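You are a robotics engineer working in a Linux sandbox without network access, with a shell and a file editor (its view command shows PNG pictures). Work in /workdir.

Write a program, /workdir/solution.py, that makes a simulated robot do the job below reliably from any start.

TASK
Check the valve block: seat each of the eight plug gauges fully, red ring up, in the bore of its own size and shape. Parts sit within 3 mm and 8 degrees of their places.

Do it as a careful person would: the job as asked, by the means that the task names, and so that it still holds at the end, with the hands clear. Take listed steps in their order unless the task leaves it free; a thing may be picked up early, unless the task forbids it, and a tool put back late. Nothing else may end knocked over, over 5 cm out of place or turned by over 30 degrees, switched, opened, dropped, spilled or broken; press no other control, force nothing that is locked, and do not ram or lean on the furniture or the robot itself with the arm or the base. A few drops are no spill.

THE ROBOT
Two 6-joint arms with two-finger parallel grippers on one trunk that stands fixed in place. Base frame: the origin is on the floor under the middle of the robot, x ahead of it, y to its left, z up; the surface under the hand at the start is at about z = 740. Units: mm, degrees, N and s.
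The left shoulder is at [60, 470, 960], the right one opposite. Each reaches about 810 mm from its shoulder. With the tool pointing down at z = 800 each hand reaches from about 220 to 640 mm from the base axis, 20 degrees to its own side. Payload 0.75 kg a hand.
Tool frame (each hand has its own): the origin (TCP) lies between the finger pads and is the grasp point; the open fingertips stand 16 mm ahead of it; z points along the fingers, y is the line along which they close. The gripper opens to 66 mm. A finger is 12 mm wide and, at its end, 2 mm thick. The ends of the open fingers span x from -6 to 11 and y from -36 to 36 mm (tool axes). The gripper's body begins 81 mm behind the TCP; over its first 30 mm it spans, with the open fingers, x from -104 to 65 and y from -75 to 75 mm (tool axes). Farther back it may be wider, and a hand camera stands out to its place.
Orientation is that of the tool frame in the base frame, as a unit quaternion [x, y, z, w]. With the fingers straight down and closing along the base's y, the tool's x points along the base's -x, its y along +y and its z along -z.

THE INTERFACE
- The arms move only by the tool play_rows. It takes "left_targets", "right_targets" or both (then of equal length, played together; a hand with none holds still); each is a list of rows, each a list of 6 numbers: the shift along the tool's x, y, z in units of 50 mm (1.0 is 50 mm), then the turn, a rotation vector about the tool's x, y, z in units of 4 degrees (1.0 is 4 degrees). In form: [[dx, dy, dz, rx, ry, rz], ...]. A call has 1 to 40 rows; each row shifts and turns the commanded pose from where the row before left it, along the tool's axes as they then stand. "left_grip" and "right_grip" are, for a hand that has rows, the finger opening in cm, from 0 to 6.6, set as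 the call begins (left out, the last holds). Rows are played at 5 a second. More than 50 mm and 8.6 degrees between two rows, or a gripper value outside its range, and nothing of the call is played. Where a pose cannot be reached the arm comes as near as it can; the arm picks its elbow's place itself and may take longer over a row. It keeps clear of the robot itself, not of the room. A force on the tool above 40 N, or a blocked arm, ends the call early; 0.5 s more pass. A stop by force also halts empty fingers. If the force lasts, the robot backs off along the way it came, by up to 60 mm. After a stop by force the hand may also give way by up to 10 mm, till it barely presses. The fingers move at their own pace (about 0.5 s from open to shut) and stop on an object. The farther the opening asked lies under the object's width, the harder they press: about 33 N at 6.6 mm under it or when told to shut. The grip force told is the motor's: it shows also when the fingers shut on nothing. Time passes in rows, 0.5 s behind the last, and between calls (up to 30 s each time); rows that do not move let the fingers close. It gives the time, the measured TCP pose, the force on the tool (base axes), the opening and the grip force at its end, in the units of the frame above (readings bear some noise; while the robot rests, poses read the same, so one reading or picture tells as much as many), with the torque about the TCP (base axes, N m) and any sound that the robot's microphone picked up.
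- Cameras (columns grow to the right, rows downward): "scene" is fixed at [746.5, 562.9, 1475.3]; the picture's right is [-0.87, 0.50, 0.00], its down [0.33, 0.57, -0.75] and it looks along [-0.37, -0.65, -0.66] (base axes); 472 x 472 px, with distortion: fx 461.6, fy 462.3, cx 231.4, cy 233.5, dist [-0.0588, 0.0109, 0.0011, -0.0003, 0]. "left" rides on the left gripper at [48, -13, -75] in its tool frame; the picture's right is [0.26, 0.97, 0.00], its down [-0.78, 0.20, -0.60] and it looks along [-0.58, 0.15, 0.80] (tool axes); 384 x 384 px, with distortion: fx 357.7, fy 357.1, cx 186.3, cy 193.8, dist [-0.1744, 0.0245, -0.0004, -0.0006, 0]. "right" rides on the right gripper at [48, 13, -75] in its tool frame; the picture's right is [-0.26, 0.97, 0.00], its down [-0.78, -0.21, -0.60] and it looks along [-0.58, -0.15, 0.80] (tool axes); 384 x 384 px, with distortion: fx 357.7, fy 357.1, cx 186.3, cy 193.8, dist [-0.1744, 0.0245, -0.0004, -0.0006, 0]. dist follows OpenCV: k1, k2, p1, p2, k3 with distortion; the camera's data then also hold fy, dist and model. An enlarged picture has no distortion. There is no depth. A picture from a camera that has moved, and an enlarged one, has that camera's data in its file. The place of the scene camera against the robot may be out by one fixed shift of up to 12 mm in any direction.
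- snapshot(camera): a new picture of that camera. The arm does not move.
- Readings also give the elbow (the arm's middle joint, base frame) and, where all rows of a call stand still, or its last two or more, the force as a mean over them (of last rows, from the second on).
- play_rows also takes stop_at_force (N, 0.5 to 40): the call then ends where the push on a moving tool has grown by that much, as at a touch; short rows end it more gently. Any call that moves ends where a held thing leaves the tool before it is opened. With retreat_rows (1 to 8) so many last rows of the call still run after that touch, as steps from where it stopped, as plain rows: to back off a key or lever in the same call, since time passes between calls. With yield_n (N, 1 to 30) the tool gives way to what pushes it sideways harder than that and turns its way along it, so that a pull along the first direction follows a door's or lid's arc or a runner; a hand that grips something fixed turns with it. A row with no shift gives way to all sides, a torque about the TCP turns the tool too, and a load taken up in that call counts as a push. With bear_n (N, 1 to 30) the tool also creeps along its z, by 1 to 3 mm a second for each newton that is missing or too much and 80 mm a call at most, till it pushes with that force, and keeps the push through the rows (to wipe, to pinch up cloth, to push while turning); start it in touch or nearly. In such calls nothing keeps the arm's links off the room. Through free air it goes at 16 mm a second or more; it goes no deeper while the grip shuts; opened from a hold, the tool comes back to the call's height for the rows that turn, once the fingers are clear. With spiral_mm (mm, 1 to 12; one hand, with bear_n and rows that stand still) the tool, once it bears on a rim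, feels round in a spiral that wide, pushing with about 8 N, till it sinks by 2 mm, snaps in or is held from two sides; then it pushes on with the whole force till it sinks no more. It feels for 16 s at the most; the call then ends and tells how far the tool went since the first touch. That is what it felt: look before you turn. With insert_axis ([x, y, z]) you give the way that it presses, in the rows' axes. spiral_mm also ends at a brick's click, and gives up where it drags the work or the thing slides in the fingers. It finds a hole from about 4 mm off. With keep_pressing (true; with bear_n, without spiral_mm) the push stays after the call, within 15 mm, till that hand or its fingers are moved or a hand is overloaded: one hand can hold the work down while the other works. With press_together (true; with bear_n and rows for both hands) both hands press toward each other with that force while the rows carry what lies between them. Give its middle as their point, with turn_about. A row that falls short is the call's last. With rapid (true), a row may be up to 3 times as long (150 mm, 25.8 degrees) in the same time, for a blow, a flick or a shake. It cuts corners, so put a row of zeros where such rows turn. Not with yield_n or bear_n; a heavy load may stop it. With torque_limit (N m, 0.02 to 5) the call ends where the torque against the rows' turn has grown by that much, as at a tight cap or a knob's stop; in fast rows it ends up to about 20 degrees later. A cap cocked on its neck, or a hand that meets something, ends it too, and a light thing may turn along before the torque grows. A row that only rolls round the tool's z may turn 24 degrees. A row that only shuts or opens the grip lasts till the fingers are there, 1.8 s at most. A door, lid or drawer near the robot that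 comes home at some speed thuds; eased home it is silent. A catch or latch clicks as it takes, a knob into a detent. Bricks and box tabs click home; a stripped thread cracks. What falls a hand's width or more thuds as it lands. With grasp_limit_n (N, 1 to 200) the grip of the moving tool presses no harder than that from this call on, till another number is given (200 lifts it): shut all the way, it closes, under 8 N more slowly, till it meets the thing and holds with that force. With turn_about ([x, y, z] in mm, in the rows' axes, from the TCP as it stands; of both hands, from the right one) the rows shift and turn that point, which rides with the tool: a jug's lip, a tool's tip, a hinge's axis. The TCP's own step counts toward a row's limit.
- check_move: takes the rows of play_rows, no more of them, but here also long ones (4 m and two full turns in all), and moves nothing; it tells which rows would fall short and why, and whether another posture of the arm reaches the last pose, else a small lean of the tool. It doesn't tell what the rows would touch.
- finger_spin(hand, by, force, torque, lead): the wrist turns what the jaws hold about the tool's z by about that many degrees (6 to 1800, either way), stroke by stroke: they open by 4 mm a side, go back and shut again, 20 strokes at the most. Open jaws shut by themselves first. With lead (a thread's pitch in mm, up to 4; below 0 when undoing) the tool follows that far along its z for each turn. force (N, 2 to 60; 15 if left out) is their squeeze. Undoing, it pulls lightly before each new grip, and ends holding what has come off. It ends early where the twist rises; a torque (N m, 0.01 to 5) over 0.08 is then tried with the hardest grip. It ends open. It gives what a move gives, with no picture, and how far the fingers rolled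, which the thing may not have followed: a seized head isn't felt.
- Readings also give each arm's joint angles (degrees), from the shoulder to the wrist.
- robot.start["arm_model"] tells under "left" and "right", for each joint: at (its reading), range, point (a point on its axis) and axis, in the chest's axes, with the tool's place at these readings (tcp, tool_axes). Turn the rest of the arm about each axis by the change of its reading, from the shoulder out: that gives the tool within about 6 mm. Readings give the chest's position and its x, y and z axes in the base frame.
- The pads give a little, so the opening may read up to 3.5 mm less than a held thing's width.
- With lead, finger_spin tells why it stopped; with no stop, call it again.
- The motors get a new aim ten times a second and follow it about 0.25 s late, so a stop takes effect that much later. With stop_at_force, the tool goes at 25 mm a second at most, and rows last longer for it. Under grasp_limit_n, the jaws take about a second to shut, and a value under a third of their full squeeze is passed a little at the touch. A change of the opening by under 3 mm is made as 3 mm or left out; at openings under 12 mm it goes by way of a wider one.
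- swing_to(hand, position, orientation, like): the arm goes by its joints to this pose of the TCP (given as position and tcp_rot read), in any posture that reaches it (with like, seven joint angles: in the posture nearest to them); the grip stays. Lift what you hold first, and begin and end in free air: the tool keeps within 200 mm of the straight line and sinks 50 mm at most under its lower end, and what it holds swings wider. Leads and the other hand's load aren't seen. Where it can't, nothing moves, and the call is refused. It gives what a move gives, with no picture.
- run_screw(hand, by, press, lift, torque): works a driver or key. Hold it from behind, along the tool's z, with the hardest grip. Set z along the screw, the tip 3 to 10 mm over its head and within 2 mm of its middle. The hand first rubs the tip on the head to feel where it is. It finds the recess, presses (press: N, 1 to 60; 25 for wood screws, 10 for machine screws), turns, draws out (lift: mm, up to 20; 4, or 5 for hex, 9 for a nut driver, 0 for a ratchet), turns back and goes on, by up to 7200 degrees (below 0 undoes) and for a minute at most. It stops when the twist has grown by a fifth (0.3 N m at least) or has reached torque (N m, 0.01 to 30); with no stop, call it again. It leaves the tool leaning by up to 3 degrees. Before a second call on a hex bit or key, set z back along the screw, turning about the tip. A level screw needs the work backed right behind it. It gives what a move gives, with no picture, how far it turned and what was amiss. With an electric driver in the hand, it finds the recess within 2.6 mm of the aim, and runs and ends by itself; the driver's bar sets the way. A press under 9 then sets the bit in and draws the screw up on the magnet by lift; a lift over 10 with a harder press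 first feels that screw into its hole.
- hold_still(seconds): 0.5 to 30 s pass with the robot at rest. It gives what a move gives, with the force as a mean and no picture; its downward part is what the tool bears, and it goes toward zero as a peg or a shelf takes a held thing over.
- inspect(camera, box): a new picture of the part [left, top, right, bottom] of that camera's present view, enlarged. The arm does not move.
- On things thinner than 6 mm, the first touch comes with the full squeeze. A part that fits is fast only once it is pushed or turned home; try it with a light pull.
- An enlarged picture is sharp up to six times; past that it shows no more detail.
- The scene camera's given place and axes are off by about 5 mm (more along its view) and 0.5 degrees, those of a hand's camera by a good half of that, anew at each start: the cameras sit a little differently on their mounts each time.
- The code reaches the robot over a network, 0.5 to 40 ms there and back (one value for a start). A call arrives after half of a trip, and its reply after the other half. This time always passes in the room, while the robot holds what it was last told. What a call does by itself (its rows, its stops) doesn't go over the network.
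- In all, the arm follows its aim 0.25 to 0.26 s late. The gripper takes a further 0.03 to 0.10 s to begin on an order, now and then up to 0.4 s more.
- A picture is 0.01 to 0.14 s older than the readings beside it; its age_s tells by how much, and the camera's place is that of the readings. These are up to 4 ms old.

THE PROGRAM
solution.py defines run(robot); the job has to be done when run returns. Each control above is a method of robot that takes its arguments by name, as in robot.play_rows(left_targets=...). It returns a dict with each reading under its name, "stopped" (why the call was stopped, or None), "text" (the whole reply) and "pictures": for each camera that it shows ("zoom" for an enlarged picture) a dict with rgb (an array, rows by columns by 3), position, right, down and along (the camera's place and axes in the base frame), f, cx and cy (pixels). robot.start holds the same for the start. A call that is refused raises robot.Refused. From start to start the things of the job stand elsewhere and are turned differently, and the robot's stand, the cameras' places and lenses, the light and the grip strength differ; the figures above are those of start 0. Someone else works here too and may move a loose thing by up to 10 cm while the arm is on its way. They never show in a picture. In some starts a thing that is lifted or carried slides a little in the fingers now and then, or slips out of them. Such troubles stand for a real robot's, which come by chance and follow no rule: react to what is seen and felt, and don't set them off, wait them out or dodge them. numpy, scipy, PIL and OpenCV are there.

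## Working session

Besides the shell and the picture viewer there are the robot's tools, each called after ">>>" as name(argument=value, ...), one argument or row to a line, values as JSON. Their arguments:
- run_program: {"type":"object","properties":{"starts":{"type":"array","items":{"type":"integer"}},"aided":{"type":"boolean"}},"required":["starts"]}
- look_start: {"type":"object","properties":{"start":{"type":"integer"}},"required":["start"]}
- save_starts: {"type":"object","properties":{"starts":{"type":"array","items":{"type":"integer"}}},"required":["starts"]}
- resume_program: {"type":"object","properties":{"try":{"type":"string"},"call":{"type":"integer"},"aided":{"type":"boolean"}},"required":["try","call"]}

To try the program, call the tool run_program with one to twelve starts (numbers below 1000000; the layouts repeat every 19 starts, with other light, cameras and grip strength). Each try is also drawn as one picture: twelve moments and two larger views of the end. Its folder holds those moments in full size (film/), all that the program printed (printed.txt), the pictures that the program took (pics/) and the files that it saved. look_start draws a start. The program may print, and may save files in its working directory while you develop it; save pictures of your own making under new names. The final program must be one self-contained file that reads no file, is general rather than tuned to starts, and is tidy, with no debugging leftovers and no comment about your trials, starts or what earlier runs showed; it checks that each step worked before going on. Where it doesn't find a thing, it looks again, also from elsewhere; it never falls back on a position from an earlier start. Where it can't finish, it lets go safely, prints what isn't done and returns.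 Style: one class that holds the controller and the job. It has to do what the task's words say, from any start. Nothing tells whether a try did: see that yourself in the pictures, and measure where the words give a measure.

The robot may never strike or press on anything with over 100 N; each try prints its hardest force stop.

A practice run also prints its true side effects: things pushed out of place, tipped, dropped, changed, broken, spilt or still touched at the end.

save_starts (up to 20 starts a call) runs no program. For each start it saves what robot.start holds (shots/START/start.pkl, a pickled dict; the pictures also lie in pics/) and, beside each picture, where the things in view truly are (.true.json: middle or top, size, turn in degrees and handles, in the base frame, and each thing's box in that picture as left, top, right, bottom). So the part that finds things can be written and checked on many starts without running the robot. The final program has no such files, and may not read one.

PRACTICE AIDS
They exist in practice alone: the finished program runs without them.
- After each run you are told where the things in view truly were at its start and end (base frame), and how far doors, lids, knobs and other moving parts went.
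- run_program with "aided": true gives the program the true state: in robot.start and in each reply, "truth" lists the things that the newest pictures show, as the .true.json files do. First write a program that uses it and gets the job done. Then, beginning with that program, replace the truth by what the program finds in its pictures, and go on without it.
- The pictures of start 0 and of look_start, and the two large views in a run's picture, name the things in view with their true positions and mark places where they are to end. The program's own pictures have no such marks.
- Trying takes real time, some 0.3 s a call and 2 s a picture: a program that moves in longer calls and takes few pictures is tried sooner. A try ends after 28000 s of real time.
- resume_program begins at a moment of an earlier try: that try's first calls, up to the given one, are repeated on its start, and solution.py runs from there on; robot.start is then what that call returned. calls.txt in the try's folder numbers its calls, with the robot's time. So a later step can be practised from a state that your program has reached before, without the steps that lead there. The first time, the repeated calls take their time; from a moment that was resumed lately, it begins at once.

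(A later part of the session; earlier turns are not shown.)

```bash
cd /workdir && cat src/a_geom.py src/b_model.py
```

```text
import numpy as np
import cv2
from types import SimpleNamespace as Record
from scipy.optimize import linear_sum_assignment
from scipy.spatial.transform import Rotation

# Poses are 4 x 4 matrices; lengths are in mm and angles in degrees.
UP = np.array([0.0, 0.0, 1.0])


def frame(R=np.eye(3), p=(0, 0, 0)):
    T = np.eye(4)
    T[:3, :3], T[:3, 3] = R, p
    return T


def inv(T):
    return frame(T[:3, :3].T, -T[:3, :3].T @ T[:3, 3])


def apply(T, points):
    return np.asarray(points, float) @ T[:3, :3].T + T[:3, 3]


def exp(v):
    """The pose of a shift and a rotation vector."""
    return frame(cv2.Rodrigues(np.radians(np.array(v[3:], float)))[0], v[:3])


def log(T):
    return np.r_[T[:3, 3], Rotation.from_matrix(T[:3, :3]).as_rotvec(degrees=True)]


def shift(x, y, z):
    return frame(p=(x, y, z))


def rz(angle):
    c, s = np.cos(np.radians(angle)), np.sin(np.radians(angle))
    return np.array([[c, -s, 0], [s, c, 0], [0, 0, 1]])


def ry(angle):
    c, s = np.cos(np.radians(angle)), np.sin(np.radians(angle))
    return np.array([[c, 0, s], [0, 1, 0], [-s, 0, c]])


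def wrap(angle, period=360):
    return (angle + period / 2) % period - period / 2


def unit(v):
    return v / (np.linalg.norm(v, axis=-1, keepdims=True) + 1e-12)


def heading(v):
    return np.degrees(np.arctan2(v[1], v[0]))


def between(a, b):
    return np.degrees(np.arccos(np.clip(unit(a) @ unit(b), -1, 1)))


def pointing(azimuth, lean):
    """Tool axes with the fingers down, leaning towards the azimuth; the camera is behind."""
    return rz(azimuth) @ ry(180 - lean)


# ---------------------------------------------------------------- shapes

STEEL, RED, GREEN, DARK = 0, 1, -1, 2
# Each gauge: the turn after which its section repeats (0: round), and its bore in the block's top.
BORES = {
    "triangle": (120, (23, 69, 40)), "half round": (360, (23, 23, 145)),
    "medium round": (0, (23, -23, 0)), "square": (90, (23, -69, -15)),
    "large round": (0, (-23, 69, 0)), "flat": (180, (-23, 23, -35)),
    "small round": (0, (-23, -23, 0)), "hexagon": (60, (-23, -69, 20)),
}
RADIUS, LENGTH, BORE_DEPTH = 11.35, 82.0, 18.0
TABLE, BLOCK_TOP = 740.0, 766.0
WORK_MIDDLE, WORK_REACH = (480, 0), (370, 560)


def polygon(corners, inradius):
    turn = np.arange(corners) * 2 * np.pi / corners
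    return np.c_[np.cos(turn), np.sin(turn)] * inradius / np.cos(np.pi / corners)


def rectangle(x0, x1, y0, y1):
    return np.array([[x1, y1], [x0, y1], [x0, y0], [x1, y0]], float)


def section(kind, grow=0.0):
    """The outline of a gauge's end, grown all round."""
    if kind == "flat":
        return rectangle(-10.5 - grow, 10.5 + grow, -4 - grow, 4 + grow)
    if kind == "half round":
        turn = np.linspace(-1, 1, 17) * (np.pi / 2 + np.arcsin(grow / (11 + grow)))
        return np.c_[np.cos(turn), np.sin(turn)] * (11 + grow) - [3, 0]
    corners, inradius = {"triangle": (3, 17 / 3), "square": (4, 7.5), "hexagon": (6, 8.5), "small round": (32, 5.5),
                         "medium round": (32, 8), "large round": (32, 10.5)}[kind]
    return polygon(corners, inradius + grow)


def box(x, y, low, high):
    return np.array([[a, b, c] for a in (-x, x) for b in (-y, y) for c in (low, high)], float)


def level(outline, z):
    return np.c_[outline, np.full(len(outline), z)]


def along_edges(a, b, step):
    """Points spread along the edges from a to b, their directions and the edge of each."""
    count = np.maximum(1, np.round(np.linalg.norm(b - a, axis=1) / step)).astype(int)
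    edge = np.repeat(np.arange(len(a)), count)
    part = np.concatenate([(np.arange(n) + 0.5) / n for n in count])
    return a[edge] + (b - a)[edge] * part[:, None], unit(b - a)[edge], edge


def solid(paint, *levels):
    """A convex body lofted through rising outlines, with its face planes and its edge points."""
    rings = np.array([level(*ring) for ring in levels])
    ahead = np.roll(rings, -1, 1)
    sides = unit(np.cross((ahead - rings)[:-1], rings[1:] - rings[:-1]))
    cap = np.tile(UP, (1, rings.shape[1], 1))
    bands = np.concatenate([-cap, sides, cap])
    a, b, face, other = (np.concatenate(pair).reshape(-1, 3) for pair in (
        (rings, rings[:-1]), (ahead, rings[1:]), (bands[:-1], sides), (bands[1:], np.roll(sides, 1, 1))))
    points, directions, edge = along_edges(a, b, 1.8)
    normals = np.vstack([sides.reshape(-1, 3), -UP, UP])
    offsets = (normals * np.vstack([rings[:-1].reshape(-1, 3), rings[0, 0], rings[-1, 0]])).sum(1)
    middle = rings.mean((0, 1))
    return Record(paint=paint, normals=normals, offsets=offsets, points=points, directions=directions,
                  faces=np.stack([face[edge], other[edge]]), middle=middle,
                  radius=np.linalg.norm(rings - middle, axis=2).max())


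def gauge_solids(kind):
    """A gauge about its axis, from the tip of its long end up; with no kind, its handle alone."""
    neck, handle = polygon(32, 3.8), polygon(32, RADIUS)
    parts = [solid(GREEN, (neck, 26), (handle, 30), (handle, 66)), solid(RED, (handle, 66), (handle, 71), (neck, 74))]
    if kind:
        end = section(kind)
        parts += [solid(STEEL, (end, 74), (end, LENGTH - 0.5), (section(kind, -0.5), LENGTH)),
                  solid(STEEL, (section(kind, -0.8), 0), (end, 0.8), (end, 26))]
    return parts


GAUGE = {kind: gauge_solids(kind) for kind in [None, *BORES]}


def twist(kind, angle):
    """How far a fit may turn a gauge about its axis: by this angle, or not at all where the turn doesn't show."""
    return angle if kind and BORES[kind][0] else 0.01


def first_hit(bodies, rays):
    """Depth and paint of what each ray from the camera meets first among (solid, pose) pairs."""
    depth, paint = np.full(len(rays), np.inf), np.full(len(rays), STEEL)
    way = unit(rays)
    for body, pose in bodies:
        near = np.flatnonzero(np.linalg.norm(np.cross(way, apply(pose, body.middle)), axis=1) < body.radius)
        normals = body.normals @ pose[:3, :3].T
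        slope = rays[near] @ normals.T
        reach = (body.offsets + normals @ pose[:3, 3]) / np.where(slope == 0, 1e-9, slope)
        enter, leave = np.where(slope < 0, reach, 0).max(1), np.where(slope < 0, np.inf, reach).min(1)
        hit = (enter < leave) & (enter < depth[near])
        depth[near[hit]], paint[near[hit]] = enter[hit], body.paint
    return depth, paint


def solid_edges(solids, pose):
    """Points and directions on the outlines and creases that face the camera."""
    eye, points, directions = inv(pose)[:3, 3], [], []
    for body in solids:
        front = ((eye - body.points) * body.faces).sum(2) > 0
        sharp = (body.faces[0] * body.faces[1]).sum(1) < 0.9
        keep = (front[0] != front[1]) | (front[0] & sharp)
        points.append(body.points[keep])
        directions.append(body.directions[keep])
    return np.vstack(points), np.vstack(directions)


TIP_X = 3.5


def finger_solids(gap, length=70, paint=DARK):
    """The two wedge-shaped fingers in the tool's frame, from their tips back."""
    def cut(side, back):
        inner, outer = gap / 2 + 0.087 * back, gap / 2 + 1.9 + min(0.45 * back, 15 + 0.15 * back)
        return rectangle(TIP_X - 5 - 0.33 * back, TIP_X + 5 + 0.2 * back, *sorted([side * inner, side * outer])), 16 - back
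    return [solid(paint, *[cut(side, back) for back in sorted({length, min(length, 50), 0}, reverse=True)]) for side in (1, -1)]


def block_solids():
    """The block about the middle of its top, and the chamfered mouths of its bores; they hide nothing."""
    parts = [solid(STEEL, (rectangle(-46, 46, -92, 92), -26), (rectangle(-46, 46, -92, 92), -0.8),
                   (rectangle(-45.2, 45.2, -91.2, 91.2), 0))]
    for kind, (_, (x, y, turn)) in BORES.items():
        wall, mouth = (section(kind, grow) @ rz(turn)[:2, :2].T + [x, y] for grow in (0.25, 1.25))
        bore = solid(STEEL, (wall, -5), (wall, -1), (mouth, 0))
        bore.faces[bore.faces[..., 2] < 0.99] *= -1
        parts.append(bore)
    for part, keep in zip(parts, [np.s_[::3]] + [part.points[:, 2] > -1.1 for part in parts[1:]]):
        part.points, part.directions, part.faces, part.radius = part.points[keep], part.directions[keep], part.faces[:, keep], 0
    return parts


def bore_pose(kind):
    """The mouth of a bore in the block's frame."""
    x, y, turn = BORES[kind][1]
    return frame(rz(turn), [x, y, 0])


BLOCK = block_solids()
```

```bash
cd /workdir && cat src/c_vision.py
```

```text
# ---------------------------------------------------------------- pictures

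def prepare(picture):
    """An undistorted picture as brightness and tint (red above zero, green below), with its lens."""
    rgb = picture["rgb"].astype(np.float32)
    tint = rgb[..., 0] - 2 * rgb[..., 1] + rgb[..., 2]
    return Record(rgb=rgb, f=picture["f"], centre=np.array([picture["cx"], picture["cy"]]),
                  grey=cv2.GaussianBlur(rgb.mean(2), (0, 0), 0.8), tint=cv2.GaussianBlur(tint, (0, 0), 1.0))


def project(view, points):
    return points[..., :2] / np.maximum(points[..., 2:], 1) * view.f + view.centre


def sample(image, pixels):
    grid = pixels.reshape(len(pixels), -1, 2).astype(np.float32)
    values = cv2.remap(image, grid, None, cv2.INTER_LINEAR, borderMode=cv2.BORDER_CONSTANT, borderValue=(np.nan,) * 3)
    return values.reshape(pixels.shape[:-1] + image.shape[2:])


def visible_edges(points, directions, pose, bodies, margin):
    """The edge points that no body hides, their normals in the picture and the change of tint across them."""
    seen = apply(pose, points)
    keep = (seen[:, 2] > 15) & (first_hit(bodies, seen / seen[:, 2:])[0] > seen[:, 2] - 0.3)
    points, seen, way = points[keep], seen[keep], directions[keep] @ pose[:3, :3].T
    rays = seen / seen[:, 2:]
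    tangent = unit(way[:, :2] - rays[:, :2] * way[:, 2:])
    normal = np.c_[-tangent[:, 1], tangent[:, 0], np.zeros(len(rays))]
    across = np.array([-0.25, 0.25, -margin, margin])[:, None, None] * normal / seen[:, 2:]
    depth, paint = (a.reshape(4, -1) for a in first_hit(bodies, (rays + across).reshape(-1, 3)))
    keep = ~((paint == DARK) & (depth < seen[:, 2] - 1)).any(0)
    tint = np.where(paint == DARK, 0, paint)
    keep &= (tint[0] != tint[1]) | (tint[0] == 0)
    return Record(points=points[keep], seen=seen[keep], normal=normal[keep, :2], change=np.sign(tint[1] - tint[0])[keep],
                  tangent=tangent[keep])


def find_edges(view, edges, reach):
    """For each edge point, the offset in mm of the likeliest step in the picture; nan where there is none."""
    scale = view.f / edges.seen[:, 2]
    pitch = np.maximum(0.5, reach * scale / 16)
    steps = np.arange(-18, 19)
    pixels = project(view, edges.seen)[:, None] + edges.normal[:, None] * (steps * pitch[:, None])[..., None]
    spread = edges.tangent[:, None] * (0.4 * scale)[:, None, None]
    grey, tint = (sum(sample(image, pixels + k * spread) for k in (-1, 0, 1)) / 3 for image in (view.grey, view.tint))
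    inside = ~np.isnan(grey).any(1)
    coloured = (edges.change != 0)[:, None]
    profile = np.nan_to_num(np.where(coloured, tint * edges.change[:, None] / 3, grey))
    slope = profile[:, 3:] - profile[:, :-3]
    slope = np.where(coloured, slope, np.abs(slope))
    offset = (steps[1:-2] + 0.5) * (pitch / scale)[:, None]
    peak = (slope[:, 1:-1] >= slope[:, 2:]) & (slope[:, 1:-1] > slope[:, :-2]) & (slope[:, 1:-1] > 2.5)
    merit = peak * np.sqrt(np.abs(slope[:, 1:-1])) * np.exp(-(offset[:, 1:-1] / reach) ** 2)
    row, best = np.arange(len(scale)), merit.argmax(1) + 1
    a, b, c = (slope[row, best + k] for k in (-1, 0, 1))
    found = offset[row, best] + 0.5 * (a - c) / np.minimum(a - 2 * b + c, -1e-6) * pitch / scale
    return np.where(inside & (merit.max(1) > 0) & (np.abs(found) < 1.5 * reach), found, np.nan), inside


def fit(views, shape, pose, others, spread, reaches):
    """Refine the pose of a shape before the camera until its edges lie on those in the views.

    The shape is a list of solids, or edge points with their directions; others are the bodies
    that may hide it, and spread is how far the given pose may be off (shifts, then turns).
    """
    start, prior = pose, np.diag(1 / np.square(np.array(spread, float)))
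    for reach in reaches:
        if isinstance(shape, list):
            edges = visible_edges(*solid_edges(shape, pose), pose, others + [(body, pose) for body in shape], 1 + reach / 2)
        else:
            edges = visible_edges(*shape, pose, others, 1.5 + reach / 2)
        if len(edges.points) < 10:
            return Record(pose=pose, information=np.zeros((6, 6)), count=0, share=0.0, coloured=0.0)
        found, inside = np.full(len(edges.points), np.nan), np.zeros(len(edges.points), bool)
        for view in sorted(views, key=lambda view: view.f):
            offsets, within = find_edges(view, edges, reach)
            found[within], inside = offsets[within], inside | within
        gradient = np.c_[edges.normal, -(edges.normal * edges.seen[:, :2]).sum(1) / edges.seen[:, 2]] @ pose[:3, :3]
        jacobian = np.c_[gradient, np.radians(np.cross(edges.points, gradient))]
        usable, offsets = ~np.isnan(found), np.nan_to_num(found)
        trust = usable * np.where(edges.change != 0, 1.0, 0.5) / 0.3 ** 2
        drift, step = -log(inv(pose) @ start), np.zeros(6)
        for _ in range(5):
            weight = trust / (1 + ((offsets - jacobian @ step) / (0.35 * reach)) ** 2)
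            information = jacobian.T @ (jacobian * weight[:, None])
            step = np.linalg.solve(information + prior, jacobian.T @ (weight * offsets) - prior @ drift)
        pose = pose @ exp(step)
    match = usable * np.exp(-((offsets - jacobian @ step) / 0.3) ** 2)
    tinted = inside & (edges.change != 0)
    return Record(pose=pose, information=information, count=inside.sum(), share=match.sum() / max(1, inside.sum()),
                  coloured=match[tinted].sum() / max(1, tinted.sum()))


def likely_ends(view, pose, others):
    """For each kind, the turn about the axis at which its short end best explains what shows of the red top."""
    red = GAUGE[None][1]
    grid = np.mgrid[-11:11.1:0.6, -11:11.1:0.6].reshape(2, -1).T
    radius = np.linalg.norm(grid, axis=1)
    points = np.c_[grid, np.interp(radius, [3.8, RADIUS], [74, 71])][radius < RADIUS - 0.5]
    seen = apply(pose, points)
    rgb = sample(view.rgb, project(view, seen))
    keep = (first_hit(others + [(red, pose)], seen / seen[:, 2:])[0] > seen[:, 2] - 0.5) & ~np.isnan(rgb[:, 0])
    points, rgb = points[keep], rgb[keep]
    redness = np.clip((rgb[:, 0] - rgb[:, 1:].max(1)) / (rgb[:, 0] + 10) * 8 - 2, -1, 1)
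    rays = inv(pose)[:3, 3] - points
    rise = np.linspace(74, LENGTH, 7)[:, None] - points[:, 2]
    passes = points[:, :2] + rays[:, :2] * (rise / rays[:, 2])[..., None]
    radius, angle = np.linalg.norm(passes, axis=2), np.round(np.degrees(np.arctan2(passes[..., 1], passes[..., 0]))).astype(int)
    ways = np.array([rz(a)[:2, 0] for a in range(360)])
    result = {}
    for kind, (period, _) in BORES.items():
        end = GAUGE[kind][2]
        walls = np.abs(end.normals[:, 2]) < 0.1
        extent = 1 / (ways @ end.normals[walls, :2].T / end.offsets[walls]).max(1)
        turns = np.arange(0, max(period, 1), 3)
        hidden = (radius < extent[(angle - turns[:, None, None]) % 360]).any(1)
        score = (1 - 2 * hidden) @ redness / max(1, len(redness))
        result[kind] = (score.max(), turns[score.argmax()])
    return result


def find_fingers(view, pose, gap):
    """The tool's pose before its own camera, from the dark outline of the fingers."""
    fingers = finger_solids(gap, 35, STEEL)
    points, directions = solid_edges(fingers, pose)
    keep = points[:, 2] > -17
    edges = visible_edges(points[keep], directions[keep], pose, [(body, pose) for body in fingers], 1)
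    across = np.c_[edges.normal, np.zeros(len(edges.seen))]
    ahead, behind = (np.isfinite(first_hit([(body, pose) for body in fingers], edges.seen + s * across)[0]) for s in (0.5, -0.5))
    outline = ahead != behind
    outward = (across * np.where(behind, 1.3, -1.3)[:, None])[outline]
    shifts = np.mgrid[-12:13:1.5, -12:13:1.5, -15:16:3].reshape(3, -1).T
    seen, light = edges.seen[outline] + shifts[:, None], np.log(view.grey + 8)
    contrast = sample(light, project(view, seen + outward)) - sample(light, project(view, seen - outward))
    start = shift(*shifts[np.clip(np.nan_to_num(contrast), -0.4, 0.4).sum(1).argmax()]) @ pose
    rim = edges.points[outline]
    way = directions[[np.abs(points - point).sum(1).argmin() for point in rim]]
    return fit([view], (rim, way), start, [], [5, 5, 5, 0.2, 0.2, 0.2], (2.5, 1.5, 1, 0.7))


def colours(view):
    """Per pixel: 1 where it is the red of a gauge, -1 where it is its green, else 0."""
    r, g, b = cv2.split(cv2.GaussianBlur(view.rgb, (0, 0), 1.0))
    return ((r > 1.55 * g + 4) & (r > 1.55 * b + 4)).astype(np.float32) - ((g > 1.2 * r + 3) & (g > 1.1 * b + 3))


def painted(view, bodies, step):
    """The colours that the bodies would show on a grid of pixels, and where a finger is in front."""
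    columns, rows = np.meshgrid(*[np.arange(0, len(view.grey), step)] * 2)
    rays = np.c_[(np.c_[columns.ravel(), rows.ravel()] - view.centre) / view.f, np.ones(rows.size)]
    paint = first_hit(bodies, rays)[1].reshape(rows.shape)
    return np.where(paint == DARK, 0, paint).astype(np.float32), paint == DARK


def match_colours(view, pose, others, reach):
    """Shift a gauge across the view, by up to reach, to where its colours agree best with the picture."""
    depth = apply(pose, [0, 0, 55])[2]
    step = max(1, int(view.f / depth))
    model = painted(view, [(body, pose) for body in GAUGE[None]], step)[0]
    seen, known = colours(view)[::step, ::step], painted(view, others, step)
    free = ~known[1] & (known[0] == 0)
    if not model.any():
        return pose
    span = int(reach * view.f / depth / step) + 1
    score = sum(cv2.matchTemplate(np.pad(np.where(free, (seen == paint) - 0.3, 0).astype(np.float32), span),
                                  (model == paint).astype(np.float32), cv2.TM_CCORR) for paint in (RED, GREEN))
    row, column = np.array(np.unravel_index(score.argmax(), score.shape)) - span
    return shift(column * step * depth / view.f, row * step * depth / view.f, 0) @ pose


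def on_level(view, camera, pixels, height):
    """Where the rays through these pixels meet a level plane."""
    rays = np.c_[(pixels - view.centre) / view.f, np.ones(len(pixels))] @ camera[:3, :3].T
    return camera[:3, 3] + rays * ((height - camera[2, 3]) / np.minimum(rays[:, 2], -1e-3))[:, None]


def stray_colours(view, camera, known, margin):
    """The gauge colours in the working area that the known bodies, widened by a margin in mm, do not account for."""
    colour, size = colours(view), len(view.grey)
    rows, columns = np.nonzero(colour)
    places = on_level(view, camera, np.c_[columns, rows], BLOCK_TOP)
    outside = (np.abs(places[:, :2] - WORK_MIDDLE) > WORK_REACH).any(1)
    colour[rows[outside], columns[outside]] = 0
    width = int(margin * view.f / (camera[2, 3] - TABLE) * 0.75) * 2 + 1
    covered = cv2.resize(np.abs(painted(view, known, 2)[0]), (size, size), interpolation=cv2.INTER_NEAREST)
    return colour * (cv2.dilate(covered, np.ones((width, width))) == 0)


def green_patches(view, camera, colour):
    """The places of the coloured patches that have some green and are big enough for a part of a gauge, the biggest first."""
    count, labels, _, middles = cv2.connectedComponentsWithStats(cv2.dilate((colour != 0).astype(np.uint8), np.ones((3, 3))))
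    places = on_level(view, camera, middles[1:], BLOCK_TOP)
    pixel = (np.linalg.norm(places - camera[:3, 3], axis=1) / view.f) ** 2
    green, red = (np.bincount(labels[colour == paint], minlength=count)[1:] * pixel for paint in (GREEN, RED))
    return [places[index] for index in np.argsort(-green) if green[index] > 25 and green[index] + red[index] > 110]


def guess_gauge(view, camera, colour, tilts):
    """Among gauges on the table at these tilts, the pose that best covers the colours, and its score."""
    rows, columns = np.nonzero(colour == GREEN)
    seeds = np.c_[columns, rows][::len(rows) // 500 + 1]
    pattern = [(z, turn, RADIUS, GREEN / 25) for z in (34, 41, 48, 55, 62) for turn in (-60, -28, 0, 28, 60)]
    pattern += [(68.5, turn, RADIUS, RED / 10) for turn in (-50, -25, 0, 25, 50)]
    pattern += [(z, turn, 15, 1 / 20) for z in (35, 48, 61) for turn in (-90, 90)] + [(20, 0, 0, 1 / 20), (74, 0, RADIUS, 1 / 20)]
    height, turn, radius, weight = np.array(pattern).T[..., None]
    wanted = np.arange(len(pattern)) < 30
    best = (0.0, None)
    for axes in (rz(azimuth) @ ry(tilt) for tilt in tilts for azimuth in range(0, 360 if tilt else 1, 12)) if len(seeds) else ():
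        axis = axes[:, 2]
        middles = on_level(view, camera, seeds, TABLE + 48 * axis[2] + RADIUS * (1 - axis[2]))[:, None]
        side = unit(np.cross(axis, camera[:3, 3] - middles))
        outward = np.cos(np.radians(turn)) * np.cross(side, axis) + np.sin(np.radians(turn)) * side
        seen = np.nan_to_num(sample(colour, project(view, apply(inv(camera), middles + (height - 48) * axis + radius * outward))))
        score = (np.where(wanted, seen, np.minimum(seen, 0)) @ weight)[:, 0] + 0.08 * (axis[2] == 1)
        if score.max() > best[0]:
            best = (score.max(), frame(axes, middles[score.argmax(), 0] - 48 * axis))
    return best


def match_block(view, pose, reach, turns, heights, filled=()):
    """Slide and turn the block in its plane to where its open bores lie on dark holes and its filled ones under handles."""
    rims = [(part, part.points[:, 2] == 0) for part, kind in zip(BLOCK[1:], BORES) if kind not in filled]
    points = np.vstack([np.empty((0, 3))] + [part.points[top] for part, top in rims])
    inward = np.vstack([np.empty((0, 2))] + [unit(part.faces[0][top, :2]) for part, top in rims])
    handles = np.vstack([np.empty((0, 2))] + [polygon(16, 7) + BORES[kind][1][:2] for kind in filled])
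    half, pitch = int(reach / 1.5) + 64, 1.5
    grid = np.stack(np.meshgrid(*[np.arange(-half, half + 1) * pitch] * 2, [0.0]), -1)[:, :, 0]
    best = (-np.inf, pose)
    for height in heights:
        flat = sample(np.log(view.grey + 10), project(view, apply(pose, grid + height * UP)))
        slopes = np.nan_to_num([cv2.Sobel(cv2.GaussianBlur(flat, (0, 0), 0.9), cv2.CV_32F, *way) / 8 for way in ((1, 0), (0, 1))])
        slopes /= np.hypot(*slopes) + 0.02
        tinted = np.nan_to_num(sample(np.abs(colours(view)), project(view, apply(pose, grid + (height + 35) * UP))))
        for turn in turns:
            plane, score = rz(turn)[:2, :2].T, 0
            for image, places, weights in zip([*slopes, tinted], [points[:, :2]] * 2 + [handles], [*(-inward @ plane).T, 1.5]):
                template, spots = np.zeros((129, 129), np.float32), np.round(places @ plane / pitch).astype(int) + 64
                np.add.at(template, (spots[:, 1], spots[:, 0]), weights)
                score = score + cv2.matchTemplate(image, template, cv2.TM_CCORR)
            if score.max() > best[0]:
                row, column = np.array(np.unravel_index(score.argmax(), score.shape)) - half + 64
                best = (score.max(), pose @ frame(rz(turn), [column * pitch, row * pitch, height]))
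    return best[1]


def map_table(view, camera, middle):
    """A grid on the table round a point, and for each cell how far all round it the table shows plain."""
    grid = np.stack(np.meshgrid(*[np.arange(-360, 361, 3.0) + at for at in middle[:2]], [TABLE]), -1)[:, :, 0]
    light = np.nan_to_num(sample(np.log(cv2.GaussianBlur(view.rgb, (0, 0), 0.8) + 20), project(view, apply(inv(camera), grid))))
    smooth = (cv2.morphologyEx(light, cv2.MORPH_GRADIENT, np.ones((3, 3))).max(2) < 0.09) & (light[..., 0] > 0)
    labels = cv2.connectedComponents(smooth.astype(np.uint8), connectivity=4)[1]
    top = labels == np.bincount(labels[70:-70, 70:-70][smooth[70:-70, 70:-70]], minlength=1).argmax()
    return Record(grid=grid, space=cv2.distanceTransform(np.pad(top & smooth, 1).astype(np.uint8), cv2.DIST_L2, 5)[1:-1, 1:-1] * 3)


def space_at(table, points):
    return np.nan_to_num(sample(table.space, (points[..., :2] - table.grid[0, 0, :2]) / 3))


def bare_spots(table, near):
    """The roomiest places of the table towards a point, each with a cost for being tight."""
    merit, spots = np.minimum(table.space, 48) - np.linalg.norm(table.grid[..., :2] - near, axis=2) / 12, []
    merit[table.space < 24] = -np.inf
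    while np.isfinite(merit.max()) and len(spots) < 14:
        spot, space = table.grid.reshape(-1, 3)[merit.argmax()], table.space.flat[merit.argmax()]
        spots.append((spot, max(0, 40 - space) / 8))
        merit[np.linalg.norm(table.grid - spot, axis=2) < 55] = -np.inf
    return spots
```

```bash
cd /workdir && cat src/d_arm.py src/d_plan.py src/e_ctl.py
```

```text
# ---------------------------------------------------------------- arms

JOINTS = [0, 1, 3, 4, 5, 6]


def forward(arm, q):
    """The tool's pose at these joint angles."""
    forearm = rz(q[0]) @ ry(q[1] + q[2])
    R = forearm @ rz(q[3]) @ ry(q[4]) @ rz(q[5])
    return frame(R, arm.shoulder + arm.links @ [(rz(q[0]) @ ry(q[1] + arm.crook))[:, 2], forearm[:, 2], R[:, 2]])


def inverse(arm, poses, roll=0.0):
    """Joint angles for tool poses, with the forearm's roll nearest to roll, and the wrist's distance from the shoulder."""
    upper, lower, hand = arm.links
    wrist = poses[..., :3, 3] - hand * poses[..., :3, 2] - arm.shoulder
    stretch = np.linalg.norm(wrist, axis=-1)
    turn, fall = np.arctan2(wrist[..., 1], wrist[..., 0]), np.arccos(wrist[..., 2] / stretch)
    lift, drop = (np.arccos(np.clip((a * a + stretch ** 2 - b * b) / (2 * a * stretch), -1, 1))
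                  for a, b in ((upper, lower), (lower, upper)))
    forearm = Rotation.from_euler("ZY", np.stack([turn, fall + drop], -1).reshape(-1, 2)).as_matrix()
    M = (forearm.transpose(0, 2, 1) @ poses[..., :3, :3].reshape(-1, 3, 3)).reshape(poses.shape[:-2] + (3, 3))
    q = np.degrees(np.stack([turn, fall - lift, lift + drop, np.arctan2(M[..., 1, 2], M[..., 0, 2]),
                             np.arccos(np.clip(M[..., 2, 2], -1, 1)), np.arctan2(M[..., 2, 1], -M[..., 2, 0])], -1))
    q += [0, -arm.crook, arm.crook, 0, 0, 0]
    flipped = wrap(q * [1, 1, 1, 1, -1, 1] + [0, 0, 0, 180, 0, 180])
    return np.where(np.abs(wrap(q[..., 3:4] - roll)) > 90, flipped, q), stretch


def droop(arm, q):
    """How far the arm's weight pulls each joint past its command."""
    upper, lower = np.sin(np.radians([q[1] + arm.crook, q[1] + q[2]]))
    hand = forward(arm, q)[:3, 2] @ rz(q[0])[:, 0]
    return np.array([0, 0.88 * upper + 0.65 * lower + 0.12 * hand, 0.55 * lower + 0.13 * hand, 0, 0.3 * hand, 0])


def stiction(arm, q):
    """How far each motor's aim has to lead before the joint gives up its friction."""
    return np.array([0.23, 0.13 + 0.52 * abs(droop(arm, q)[1]), 0.43, 0.11, 0.13, 0.26])


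def new_arm(name, start):
    """An arm's geometry from the robot's own model, with what is yet to be learnt about its errors."""
    model = start["arm_model"][name]
    chest = frame(np.array(start["chest axes"]).T, start["chest position"])
    joints = np.array([model["point"][1], model["point"][3], model["point"][5], model["tcp"]])
    side = 1 if name == "right" else -1
    return Record(name=name, side=side, signs=np.array([side, 1, 1, side, 1, side]), shoulder=apply(chest, joints[0]),
                  links=np.linalg.norm(np.diff(joints, axis=0), axis=1),
                  crook=between(joints[1] - joints[0], UP) - model["at"][1], limits=np.array(model["range"])[JOINTS].T,
                  errors=np.zeros(9), doubt=np.diag([1.5, 1.5, 1.5, 2, 2, 2.5, 10, 10, 4]) ** 2.0,
                  trim=np.zeros(6), q=None, aim=None, gap=None, looked_from=None, eye=None, held=None, grip=None,
                  located=False, parked=False, failed=[])


def true_pose(arm, q, errors):
    """The tool's pose in the map, given the errors of the six joints' readings and of the arm's stand."""
    return shift(*errors[6:]) @ forward(arm, q + errors[:6])


def joints_for(arm, pose, roll=0.0):
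    """The readings at which the tool truly has this pose."""
    return inverse(arm, shift(*-arm.errors[6:]) @ pose, roll)[0] - arm.errors[:6]


def lens_pose(picture):
    left, _, right = np.linalg.svd(np.array([picture["right"], picture["down"], picture["along"]]).T)
    return frame(left @ right, picture["position"])


# ---------------------------------------------------------------- grasps

TURNS = np.array([frame(rz(turn)) for turn in range(0, 360, 5)])
OPEN_GAP, RELEASE_GAP, DRAG_GAP = 44.0, 31.0, 13.0
CLEAR = TABLE + LENGTH + 22
# What it costs, beside the awkwardness of the poses, to stand a gauge on the table or to lay it down on the way.
DETOUR, RELAY = 8.0, 30.0


def spun(hands):
    """Tool poses in a gauge's frame, each turned round its axis in steps of five degrees."""
    return TURNS @ np.array(hands)[:, None]


def grasps(leans, height, distance):
    """All tool poses in a gauge's frame that aim at its axis at this height, from this distance."""
    return spun([frame(pointing(0, lean), height * UP) @ shift(-TIP_X, 0, -distance) for lean in leans])


STANDING_GRASPS = grasps([0, 5, 10, 15, 20, 25, 30, 37, 45, 52, 58, 65, 72], 61, 9)
LYING_GRASPS = grasps([-90, -60, -52, -45, 45, 52, 58, 65, 72, 90], 58, 9)
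CRADLES = grasps([-105, -90, -75, 75, 90, 105], 46, 21)


def hand_points(gap):
    """Points on the outside of the fingers, and on the gripper's body, camera and wrist, in the tool's frame."""
    fingers = [[TIP_X + x * (5 + (0.2 if x > 0 else 0.33) * back), y * (gap / 2 + 1.9 + min(0.45 * back, 15 + 0.15 * back)), 16 - back]
               for back in (0, 8, 16, 24, 32, 45, 60, 78) for x in (-1, 0, 1) for y in (-1, 1)]
    body = [[x, y, -81] for x in np.linspace(-104, 65, 9) for y in np.linspace(-75, 75, 8)]
    body += [[x, y, -111] for x in (-104, 65) for y in np.linspace(-75, 75, 8)]
    lens = [[x, y, z] for x, z in ((39, -64), (71, -64), (71, -96)) for y in (-29, -10, 10, 29)]
    wrist = [[*corner, z] for corner in polygon(10, 42) for z in range(-130, -240, -21)]
    return np.array(fingers), np.array(body + lens + wrist)


def excess(value, limit, scale):
    return (np.maximum(value - limit, 0) / scale) ** 2


def strain(arm, tools):
    """How awkward tool poses are for the arm, infinite beyond its reach, and the joint angles."""
    q, stretch = inverse(arm, shift(*-arm.errors[6:]) @ tools)
    slack = (np.minimum(q - arm.limits[0], arm.limits[1] - q) / [8, 2.5, 8, 8, 8, 8]).min(-1)
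    cost = excess(stretch, 540, 25) + excess(-slack, -3, 1.2) + (q[..., 3] / 45) ** 2
    return np.where((stretch < 592) & (slack > 0), cost, np.inf), q


def room(points, posts):
    """The least distance from each set of points to upright posts (x, y, top, radius)."""
    least = np.full(len(points), np.inf)
    for x, y, top, radius in posts:
        beside = np.hypot(points[..., 0] - x, points[..., 1] - y) - radius
        least = np.minimum(least, np.maximum(beside, points[..., 2] - top + RADIUS - radius).min(-1))
    return least


def effort(arm, tools, gap, posts, table, watched=None):
    """The cost of lowering the tool to these poses among the posts, with a clear sight of the watched point."""
    flat = tools.reshape(-1, 4, 4)
    (low, high), q = strain(arm, np.stack([flat, shift(0, 0, 105) @ flat]))
    cost = np.maximum(low, high) + excess(np.abs(q[0, :, 3] - q[1, :, 3]), 15, 10)
    able = np.isfinite(cost)
    fingers, body, lens = (points @ flat[able, :3, :3].transpose(0, 2, 1) + flat[able, None, :3, 3]
                           for points in (*hand_points(gap), arm.eye[None, :3, 3]))
    space = np.minimum(room(fingers, posts), room(body, posts) - 4)
    floor, tips = body[..., 2].min(1) - TABLE, fingers[:, :6, 2]
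    cost[able] += excess(-space, -10, 4) + excess(-floor, -40, 10) + excess(np.ptp(tips.reshape(-1, 3, 2).mean(1), axis=1), 2, 2)
    if able.any():
        cost[able] += excess((TABLE + 22 * (space_at(table, body) < 3) - body[..., 2]).max(1), -15, 5)
    cost[able] += np.where((space > 0) & (floor > 10), 0, np.inf)
    if watched is not None:
        sight = watched + (lens + 25 * UP - watched) * np.linspace(0.15, 0.6, 6)[:, None]
        cost[able] += np.clip(1 - room(sight, posts) / 10, 0, 1.5) * 1.5
    return cost.reshape(tools.shape[:-2])


def best_turn(cost, period, extra=np.zeros(72)):
    """For each grasp, the least cost among the turns of the gauge that a period allows, and that turn's pose."""
    steps = np.arange(0, 72, period // 5 or 1)
    costs = np.array([np.roll(cost, -step, -1) + extra[step] for step in steps])
    return costs.min(0), TURNS[steps[costs.argmin(0)]]


def leaning(hands):
    """The angle between the fingers and the gauge's axis, below zero where the camera is on the upper side."""
    return np.degrees(np.arctan2(-hands[..., 2, 0], -hands[..., 2, 2]))


def upright(pose):
    return pose[2, 2] > np.cos(np.radians(8))


# ---------------------------------------------------------------- the job

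class GaugeJob:
    """Keeps a map of the block and the gauges, and of each arm's errors against it, and seats gauge after gauge.

    A step that did not work raises RuntimeError; the table is then surveyed anew and the job goes on from there.
    """

    def __init__(self, robot):
        self.robot, self.reading = robot, robot.start
        self.arms = [new_arm(name, robot.start) for name in ("left", "right")]
        self.scene = lens_pose(robot.start["pictures"]["scene"])
        self.block, self.table, self.gauges, self.spots, self.clutter, self.setbacks = None, None, [], [], [], 0
        self.take_reading(robot.start)
        for arm in self.arms:
            arm.aim = arm.q
            arm.eye = inv(forward(arm, arm.q)) @ lens_pose(robot.start["pictures"][arm.name])

    # ------------------------------------------------------------ moving

    def take_reading(self, reply):
        """Keep each arm's joint angles, sharpened by the finer reading of its position."""
        self.reading = reply
        for arm in self.arms:
            q = np.array(reply[arm.name + "_joint angles"])[JOINTS] * arm.signs
            place = forward(arm, q)[:3, 3]
            levers = np.array([forward(arm, q + 0.01 * step)[:3, 3] - place for step in np.eye(6)]).T / 0.01
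            miss = np.array(reply[arm.name + "_position"]) - place
            arm.q = q + levers.T @ np.linalg.solve(levers @ levers.T + np.eye(3), miss)
            arm.gap = reply[arm.name + "_finger_gap"]

    def take_move(self, arm, reply):
        """Take the readings after a move, and make sure that it ran through and that a held gauge is still there."""
        self.take_reading(reply)
        if reply["stopped"]:
            arm.aim = arm.q + droop(arm, arm.q)
            raise RuntimeError(f"the {arm.name} arm was stopped: {reply['stopped']}")
        if arm.held and arm.gap < 4:
            self.let_go(arm, OPEN_GAP)
            raise RuntimeError("the gauge has left the fingers")

    def tool(self, arm):
        return true_pose(arm, arm.q, arm.errors)

    def play(self, arm, path, gap=None, free=True):
        """Lead the arm through joint readings, each motor's aim ahead by its joint's stiction.

        Where a joint has run freely, its reading at the end shows where its aim stands.
        """
        begin, lead, aims = arm.q, arm.aim - arm.q, [arm.aim]
        for last, q in zip([begin, *path], path):
            limit = stiction(arm, q)
            lead = np.clip(np.clip(lead, -limit, limit) + 5 * (q - last), -limit, limit)
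            aims.append(q + lead)
        commands, rows = [forward(arm, aim - droop(arm, aim)) for aim in aims], []
        for a, b in zip(commands, commands[1:]):
            way = log(inv(a) @ b)
            count = int(max(np.linalg.norm(way[:3]) / 45, np.linalg.norm(way[3:]) / 8)) + 1
            poses = [exp(way * part / count) for part in range(count + 1)]
            rows += [(log(inv(c) @ d) / [50, 50, 50, 4, 4, 4]).tolist() for c, d in zip(poses, poses[1:])]
        rows.append([0.0] * 6)
        grip = {} if gap is None else {arm.name + "_grip": gap / 10}
        for first in range(0, len(rows), 40):
            self.take_move(arm, self.robot.play_rows(**{arm.name + "_targets": rows[first:first + 40]}, **grip))
        arm.aim = aims[-1] + (arm.q - path[-1]) * (free & (np.abs(arm.q - begin) > 0.4))

    def glide(self, arm, pose, step=20, free=True):
        """Go to a pose in a straight line."""
        start, path = self.tool(arm), [arm.q]
        way = log(inv(start) @ pose)
        steps = int(max(np.linalg.norm(way[:3]) / step, np.linalg.norm(way[3:]) / 4)) + 1
        for part in np.arange(1, steps + 1) / steps:
            path.append(joints_for(arm, start @ exp(way * part), path[-1][3]))
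        self.play(arm, path[1:], free=free)

    def swing(self, arm, *aims):
        """Set the motors' aims one after the other, more exactly than rows do, and let the arm settle."""
        for arm.aim in aims:
            q, like = arm.aim - droop(arm, arm.aim) + arm.trim, np.zeros(7)
            command, like[JOINTS] = forward(arm, q), q * arm.signs
            self.take_move(arm, self.robot.swing_to(hand=arm.name, position=command[:3, 3].tolist(), like=like.tolist(),
                                                    orientation=Rotation.from_matrix(command[:3, :3]).as_quat().tolist()))
        self.take_move(arm, self.robot.hold_still(seconds=0.5))

    def stroke(self, arm, pose):
        """Lift a little and come down on a pose with every joint's friction taken up from one side, which repeats closely.

        What the joints still miss goes into the trim for the next stroke.
        """
        top, goal = (joints_for(arm, shift(0, 0, height) @ pose, arm.q[3]) for height in (11, 0))
        way = np.where(goal - top > -0.03, 1, -1)
        lead = way * stiction(arm, goal)
        self.swing(arm, top - lead - 0.4 * way, top + lead, goal + lead)
        miss = np.clip(0.75 * (arm.q - goal), -0.6, 0.6)
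        arm.aim, arm.trim = arm.aim + miss, arm.trim - miss

    def push(self, arm, depth):
        """Go on straight down from the end of a stroke."""
        self.swing(arm, arm.aim + joints_for(arm, shift(0, 0, -depth) @ self.tool(arm), arm.q[3]) - arm.q)

    def set_gap(self, arm, gap):
        self.play(arm, [arm.q] * 5, gap, free=False)

    def lacking(self, arm, poses):
        """How much higher the tool has to be for the hand and its load to pass over everything."""
        points = np.vstack([*hand_points(arm.gap), *([apply(arm.grip, box(8, 8, 0, LENGTH))] if arm.held else [])])
        return CLEAR - (poses[..., 2, :3] @ points.T).min(-1) - poses[..., 2, 3]

    def above(self, arm, pose):
        return shift(0, 0, max(0, self.lacking(arm, pose))) @ pose

    def rise(self, arm):
        if self.lacking(arm, self.tool(arm)) > 8:
            self.glide(arm, self.above(arm, self.tool(arm)), 12)

    def travel(self, arm, pose, gap=None):
        """Go by the joints, over everything on the table, to above a pose."""
        self.rise(arm)
        pose = self.above(arm, pose)
        goal, way = joints_for(arm, pose), np.linalg.norm(pose[:3, 3] - self.tool(arm)[:3, 3])
        path = np.linspace(arm.q, goal, int(max(way / 28, np.abs(goal - arm.q).max() / 5)) + 2)[1:]
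        for q in path[:-1]:
            passing = true_pose(arm, q, arm.errors)
            q[1] -= np.degrees(max(0, self.lacking(arm, passing)) / np.linalg.norm(passing[:2, 3] - arm.shoulder[:2]))
        self.play(arm, path, gap)
        arm.parked = False

    def park(self, arm):
        """Take the hand to its own side, clear of the other arm and of the scene camera's view."""
        if not arm.parked:
            azimuth = -22 * arm.side
            self.travel(arm, frame(pointing(azimuth, 0), arm.shoulder + rz(azimuth) @ [260, 0, 50]))
            arm.parked = True

    # ------------------------------------------------------------ looking

    def picture(self, arm, points=None):
        """An undistorted picture from a hand, or with no arm of the scene: whole, or enlarged round points before the camera."""
        camera = arm.name if arm else "scene"
        lens = self.robot.start["pictures"][camera]
        size = len(lens["rgb"])
        corner, side = np.zeros(2), size
        if points is not None:
            flat = points[:, :2] / np.maximum(points[:, 2:], 10)
            square = np.minimum((flat ** 2).sum(1, keepdims=True), 1.0)
            flat = flat * (1 + lens["dist"][0] * square + lens["dist"][1] * square ** 2)
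            pixels = np.clip(flat * lens["f"] + [lens["cx"], lens["cy"]], 0, size)
            side = int(np.clip(np.ptp(pixels, axis=0).max(), size / 6, size))
            corner = np.clip((pixels.min(0) + pixels.max(0) - side) / 2, 0, size - side)
        left, top = (int(value) for value in corner)
        return prepare(self.robot.inspect(camera=camera, box=[left, top, left + side, top + side])["pictures"]["zoom"])

    def camera(self, arm):
        return self.tool(arm) @ arm.eye if arm else self.scene

    def bodies(self, arm, without=None):
        """The known things that can hide others from a camera, posed before it."""
        world = inv(self.camera(arm))
        poses = [(gauge, gauge.pose) for gauge in self.gauges if gauge.pose is not None]
        poses += [(holder.held, self.tool(holder) @ holder.grip) for holder in self.arms if holder.held]
        found = [(body, world @ pose) for gauge, pose in poses if gauge is not without for body in GAUGE[gauge.kind]]
        return found + ([(body, inv(arm.eye)) for body in finger_solids(arm.gap)] if arm else [])

    def learn(self, arm, thing, result):
        """Share what a fit shows between the arm's errors, which drift as it moves, and the thing's own pose."""
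        moved = np.linalg.norm(arm.q - arm.looked_from) if arm.looked_from is not None else 0
        doubt = np.diag(np.r_[[0.02 + 0.004 * moved] * 6, [0.15 + 0.01 * moved] * 3, thing.doubt]) ** 2
        doubt[:9, :9] += arm.doubt
        back = inv(thing.pose) @ self.tool(arm)
        levers = [log(back @ inv(true_pose(arm, arm.q, arm.errors + 0.01 * step)) @ thing.pose) / 0.01 for step in np.eye(9)]
        change = np.c_[np.transpose(levers), np.eye(6)]
        noise = 2 * np.linalg.inv(result.information + 1e-4 * np.eye(6)) + np.diag([0.05, 0.05, 0.1, 0.2, 0.2, 0.1]) ** 2
        gain = doubt @ change.T @ np.linalg.inv(change @ doubt @ change.T + noise)
        errors, pose, step = arm.errors, thing.pose, np.zeros(15)
        for _ in range(3):
            step = gain @ (log(inv(thing.pose) @ self.camera(arm) @ result.pose) + change @ step)
            arm.errors, thing.pose = errors + step[:9], pose @ exp(step[9:])
        arm.doubt, arm.looked_from = (doubt - gain @ change @ doubt)[:9, :9], arm.q

    def viewpoint(self, arm, points, weights, near, without=None):
        """A pose clear above everything, close to the given one, from which the hand's camera sees most of the points."""
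        azimuth, radial = heading(near[:3, 1]) - 90, heading(near[:3, 3] - arm.shoulder)
        levelled = [frame(axes, near[:3, 3]) for axes in (near[:3, :3], pointing(azimuth, 25), pointing(azimuth, 5),
                                                          pointing(radial, 25), pointing(radial, 5))]
        poses = np.array([shift(*(rz(heading(pose[:3, 1]) - 90) @ [-back, side, self.lacking(arm, pose) + up])) @ pose
                          for pose in levelled for back in range(-50, 226, 25) for side in range(-60, 61, 30) for up in (0, 50)])
        cost = strain(arm, poses)[0] / 20 + np.linalg.norm(poses[:, :3, 3] - near[:3, 3], axis=1) / 1000
        cost += np.arccos(np.clip(((poses[:, :3, :3] * near[:3, :3]).sum((1, 2)) - 1) / 2, -1, 1)) / 2
        cameras = poses @ arm.eye
        rays = points - cameras[:, None, :3, 3]
        seen = rays @ cameras[:, :3, :3]
        shown = (np.abs(seen[..., :2]) < 0.5 * seen[..., 2:]).all(2)
        riding = [(body, inv(arm.eye)) for body in finger_solids(arm.gap if arm.held else OPEN_GAP)]
        riding += [(body, inv(arm.eye) @ arm.grip) for body in GAUGE[arm.held.kind]] if arm.held else []
        shown[shown] = np.isinf(first_hit(riding, seen[shown] / seen[shown][:, 2:])[0])
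        sight = points[:, None] + rays[:, :, None] / rays[:, :, None, 2:] * np.linspace(8, 64, 8)[:, None]
        shown[shown] = room(sight[shown], self.posts(without)[3:]) > 0
        return poses[(shown @ weights / weights.sum() - cost).argmax()]
```

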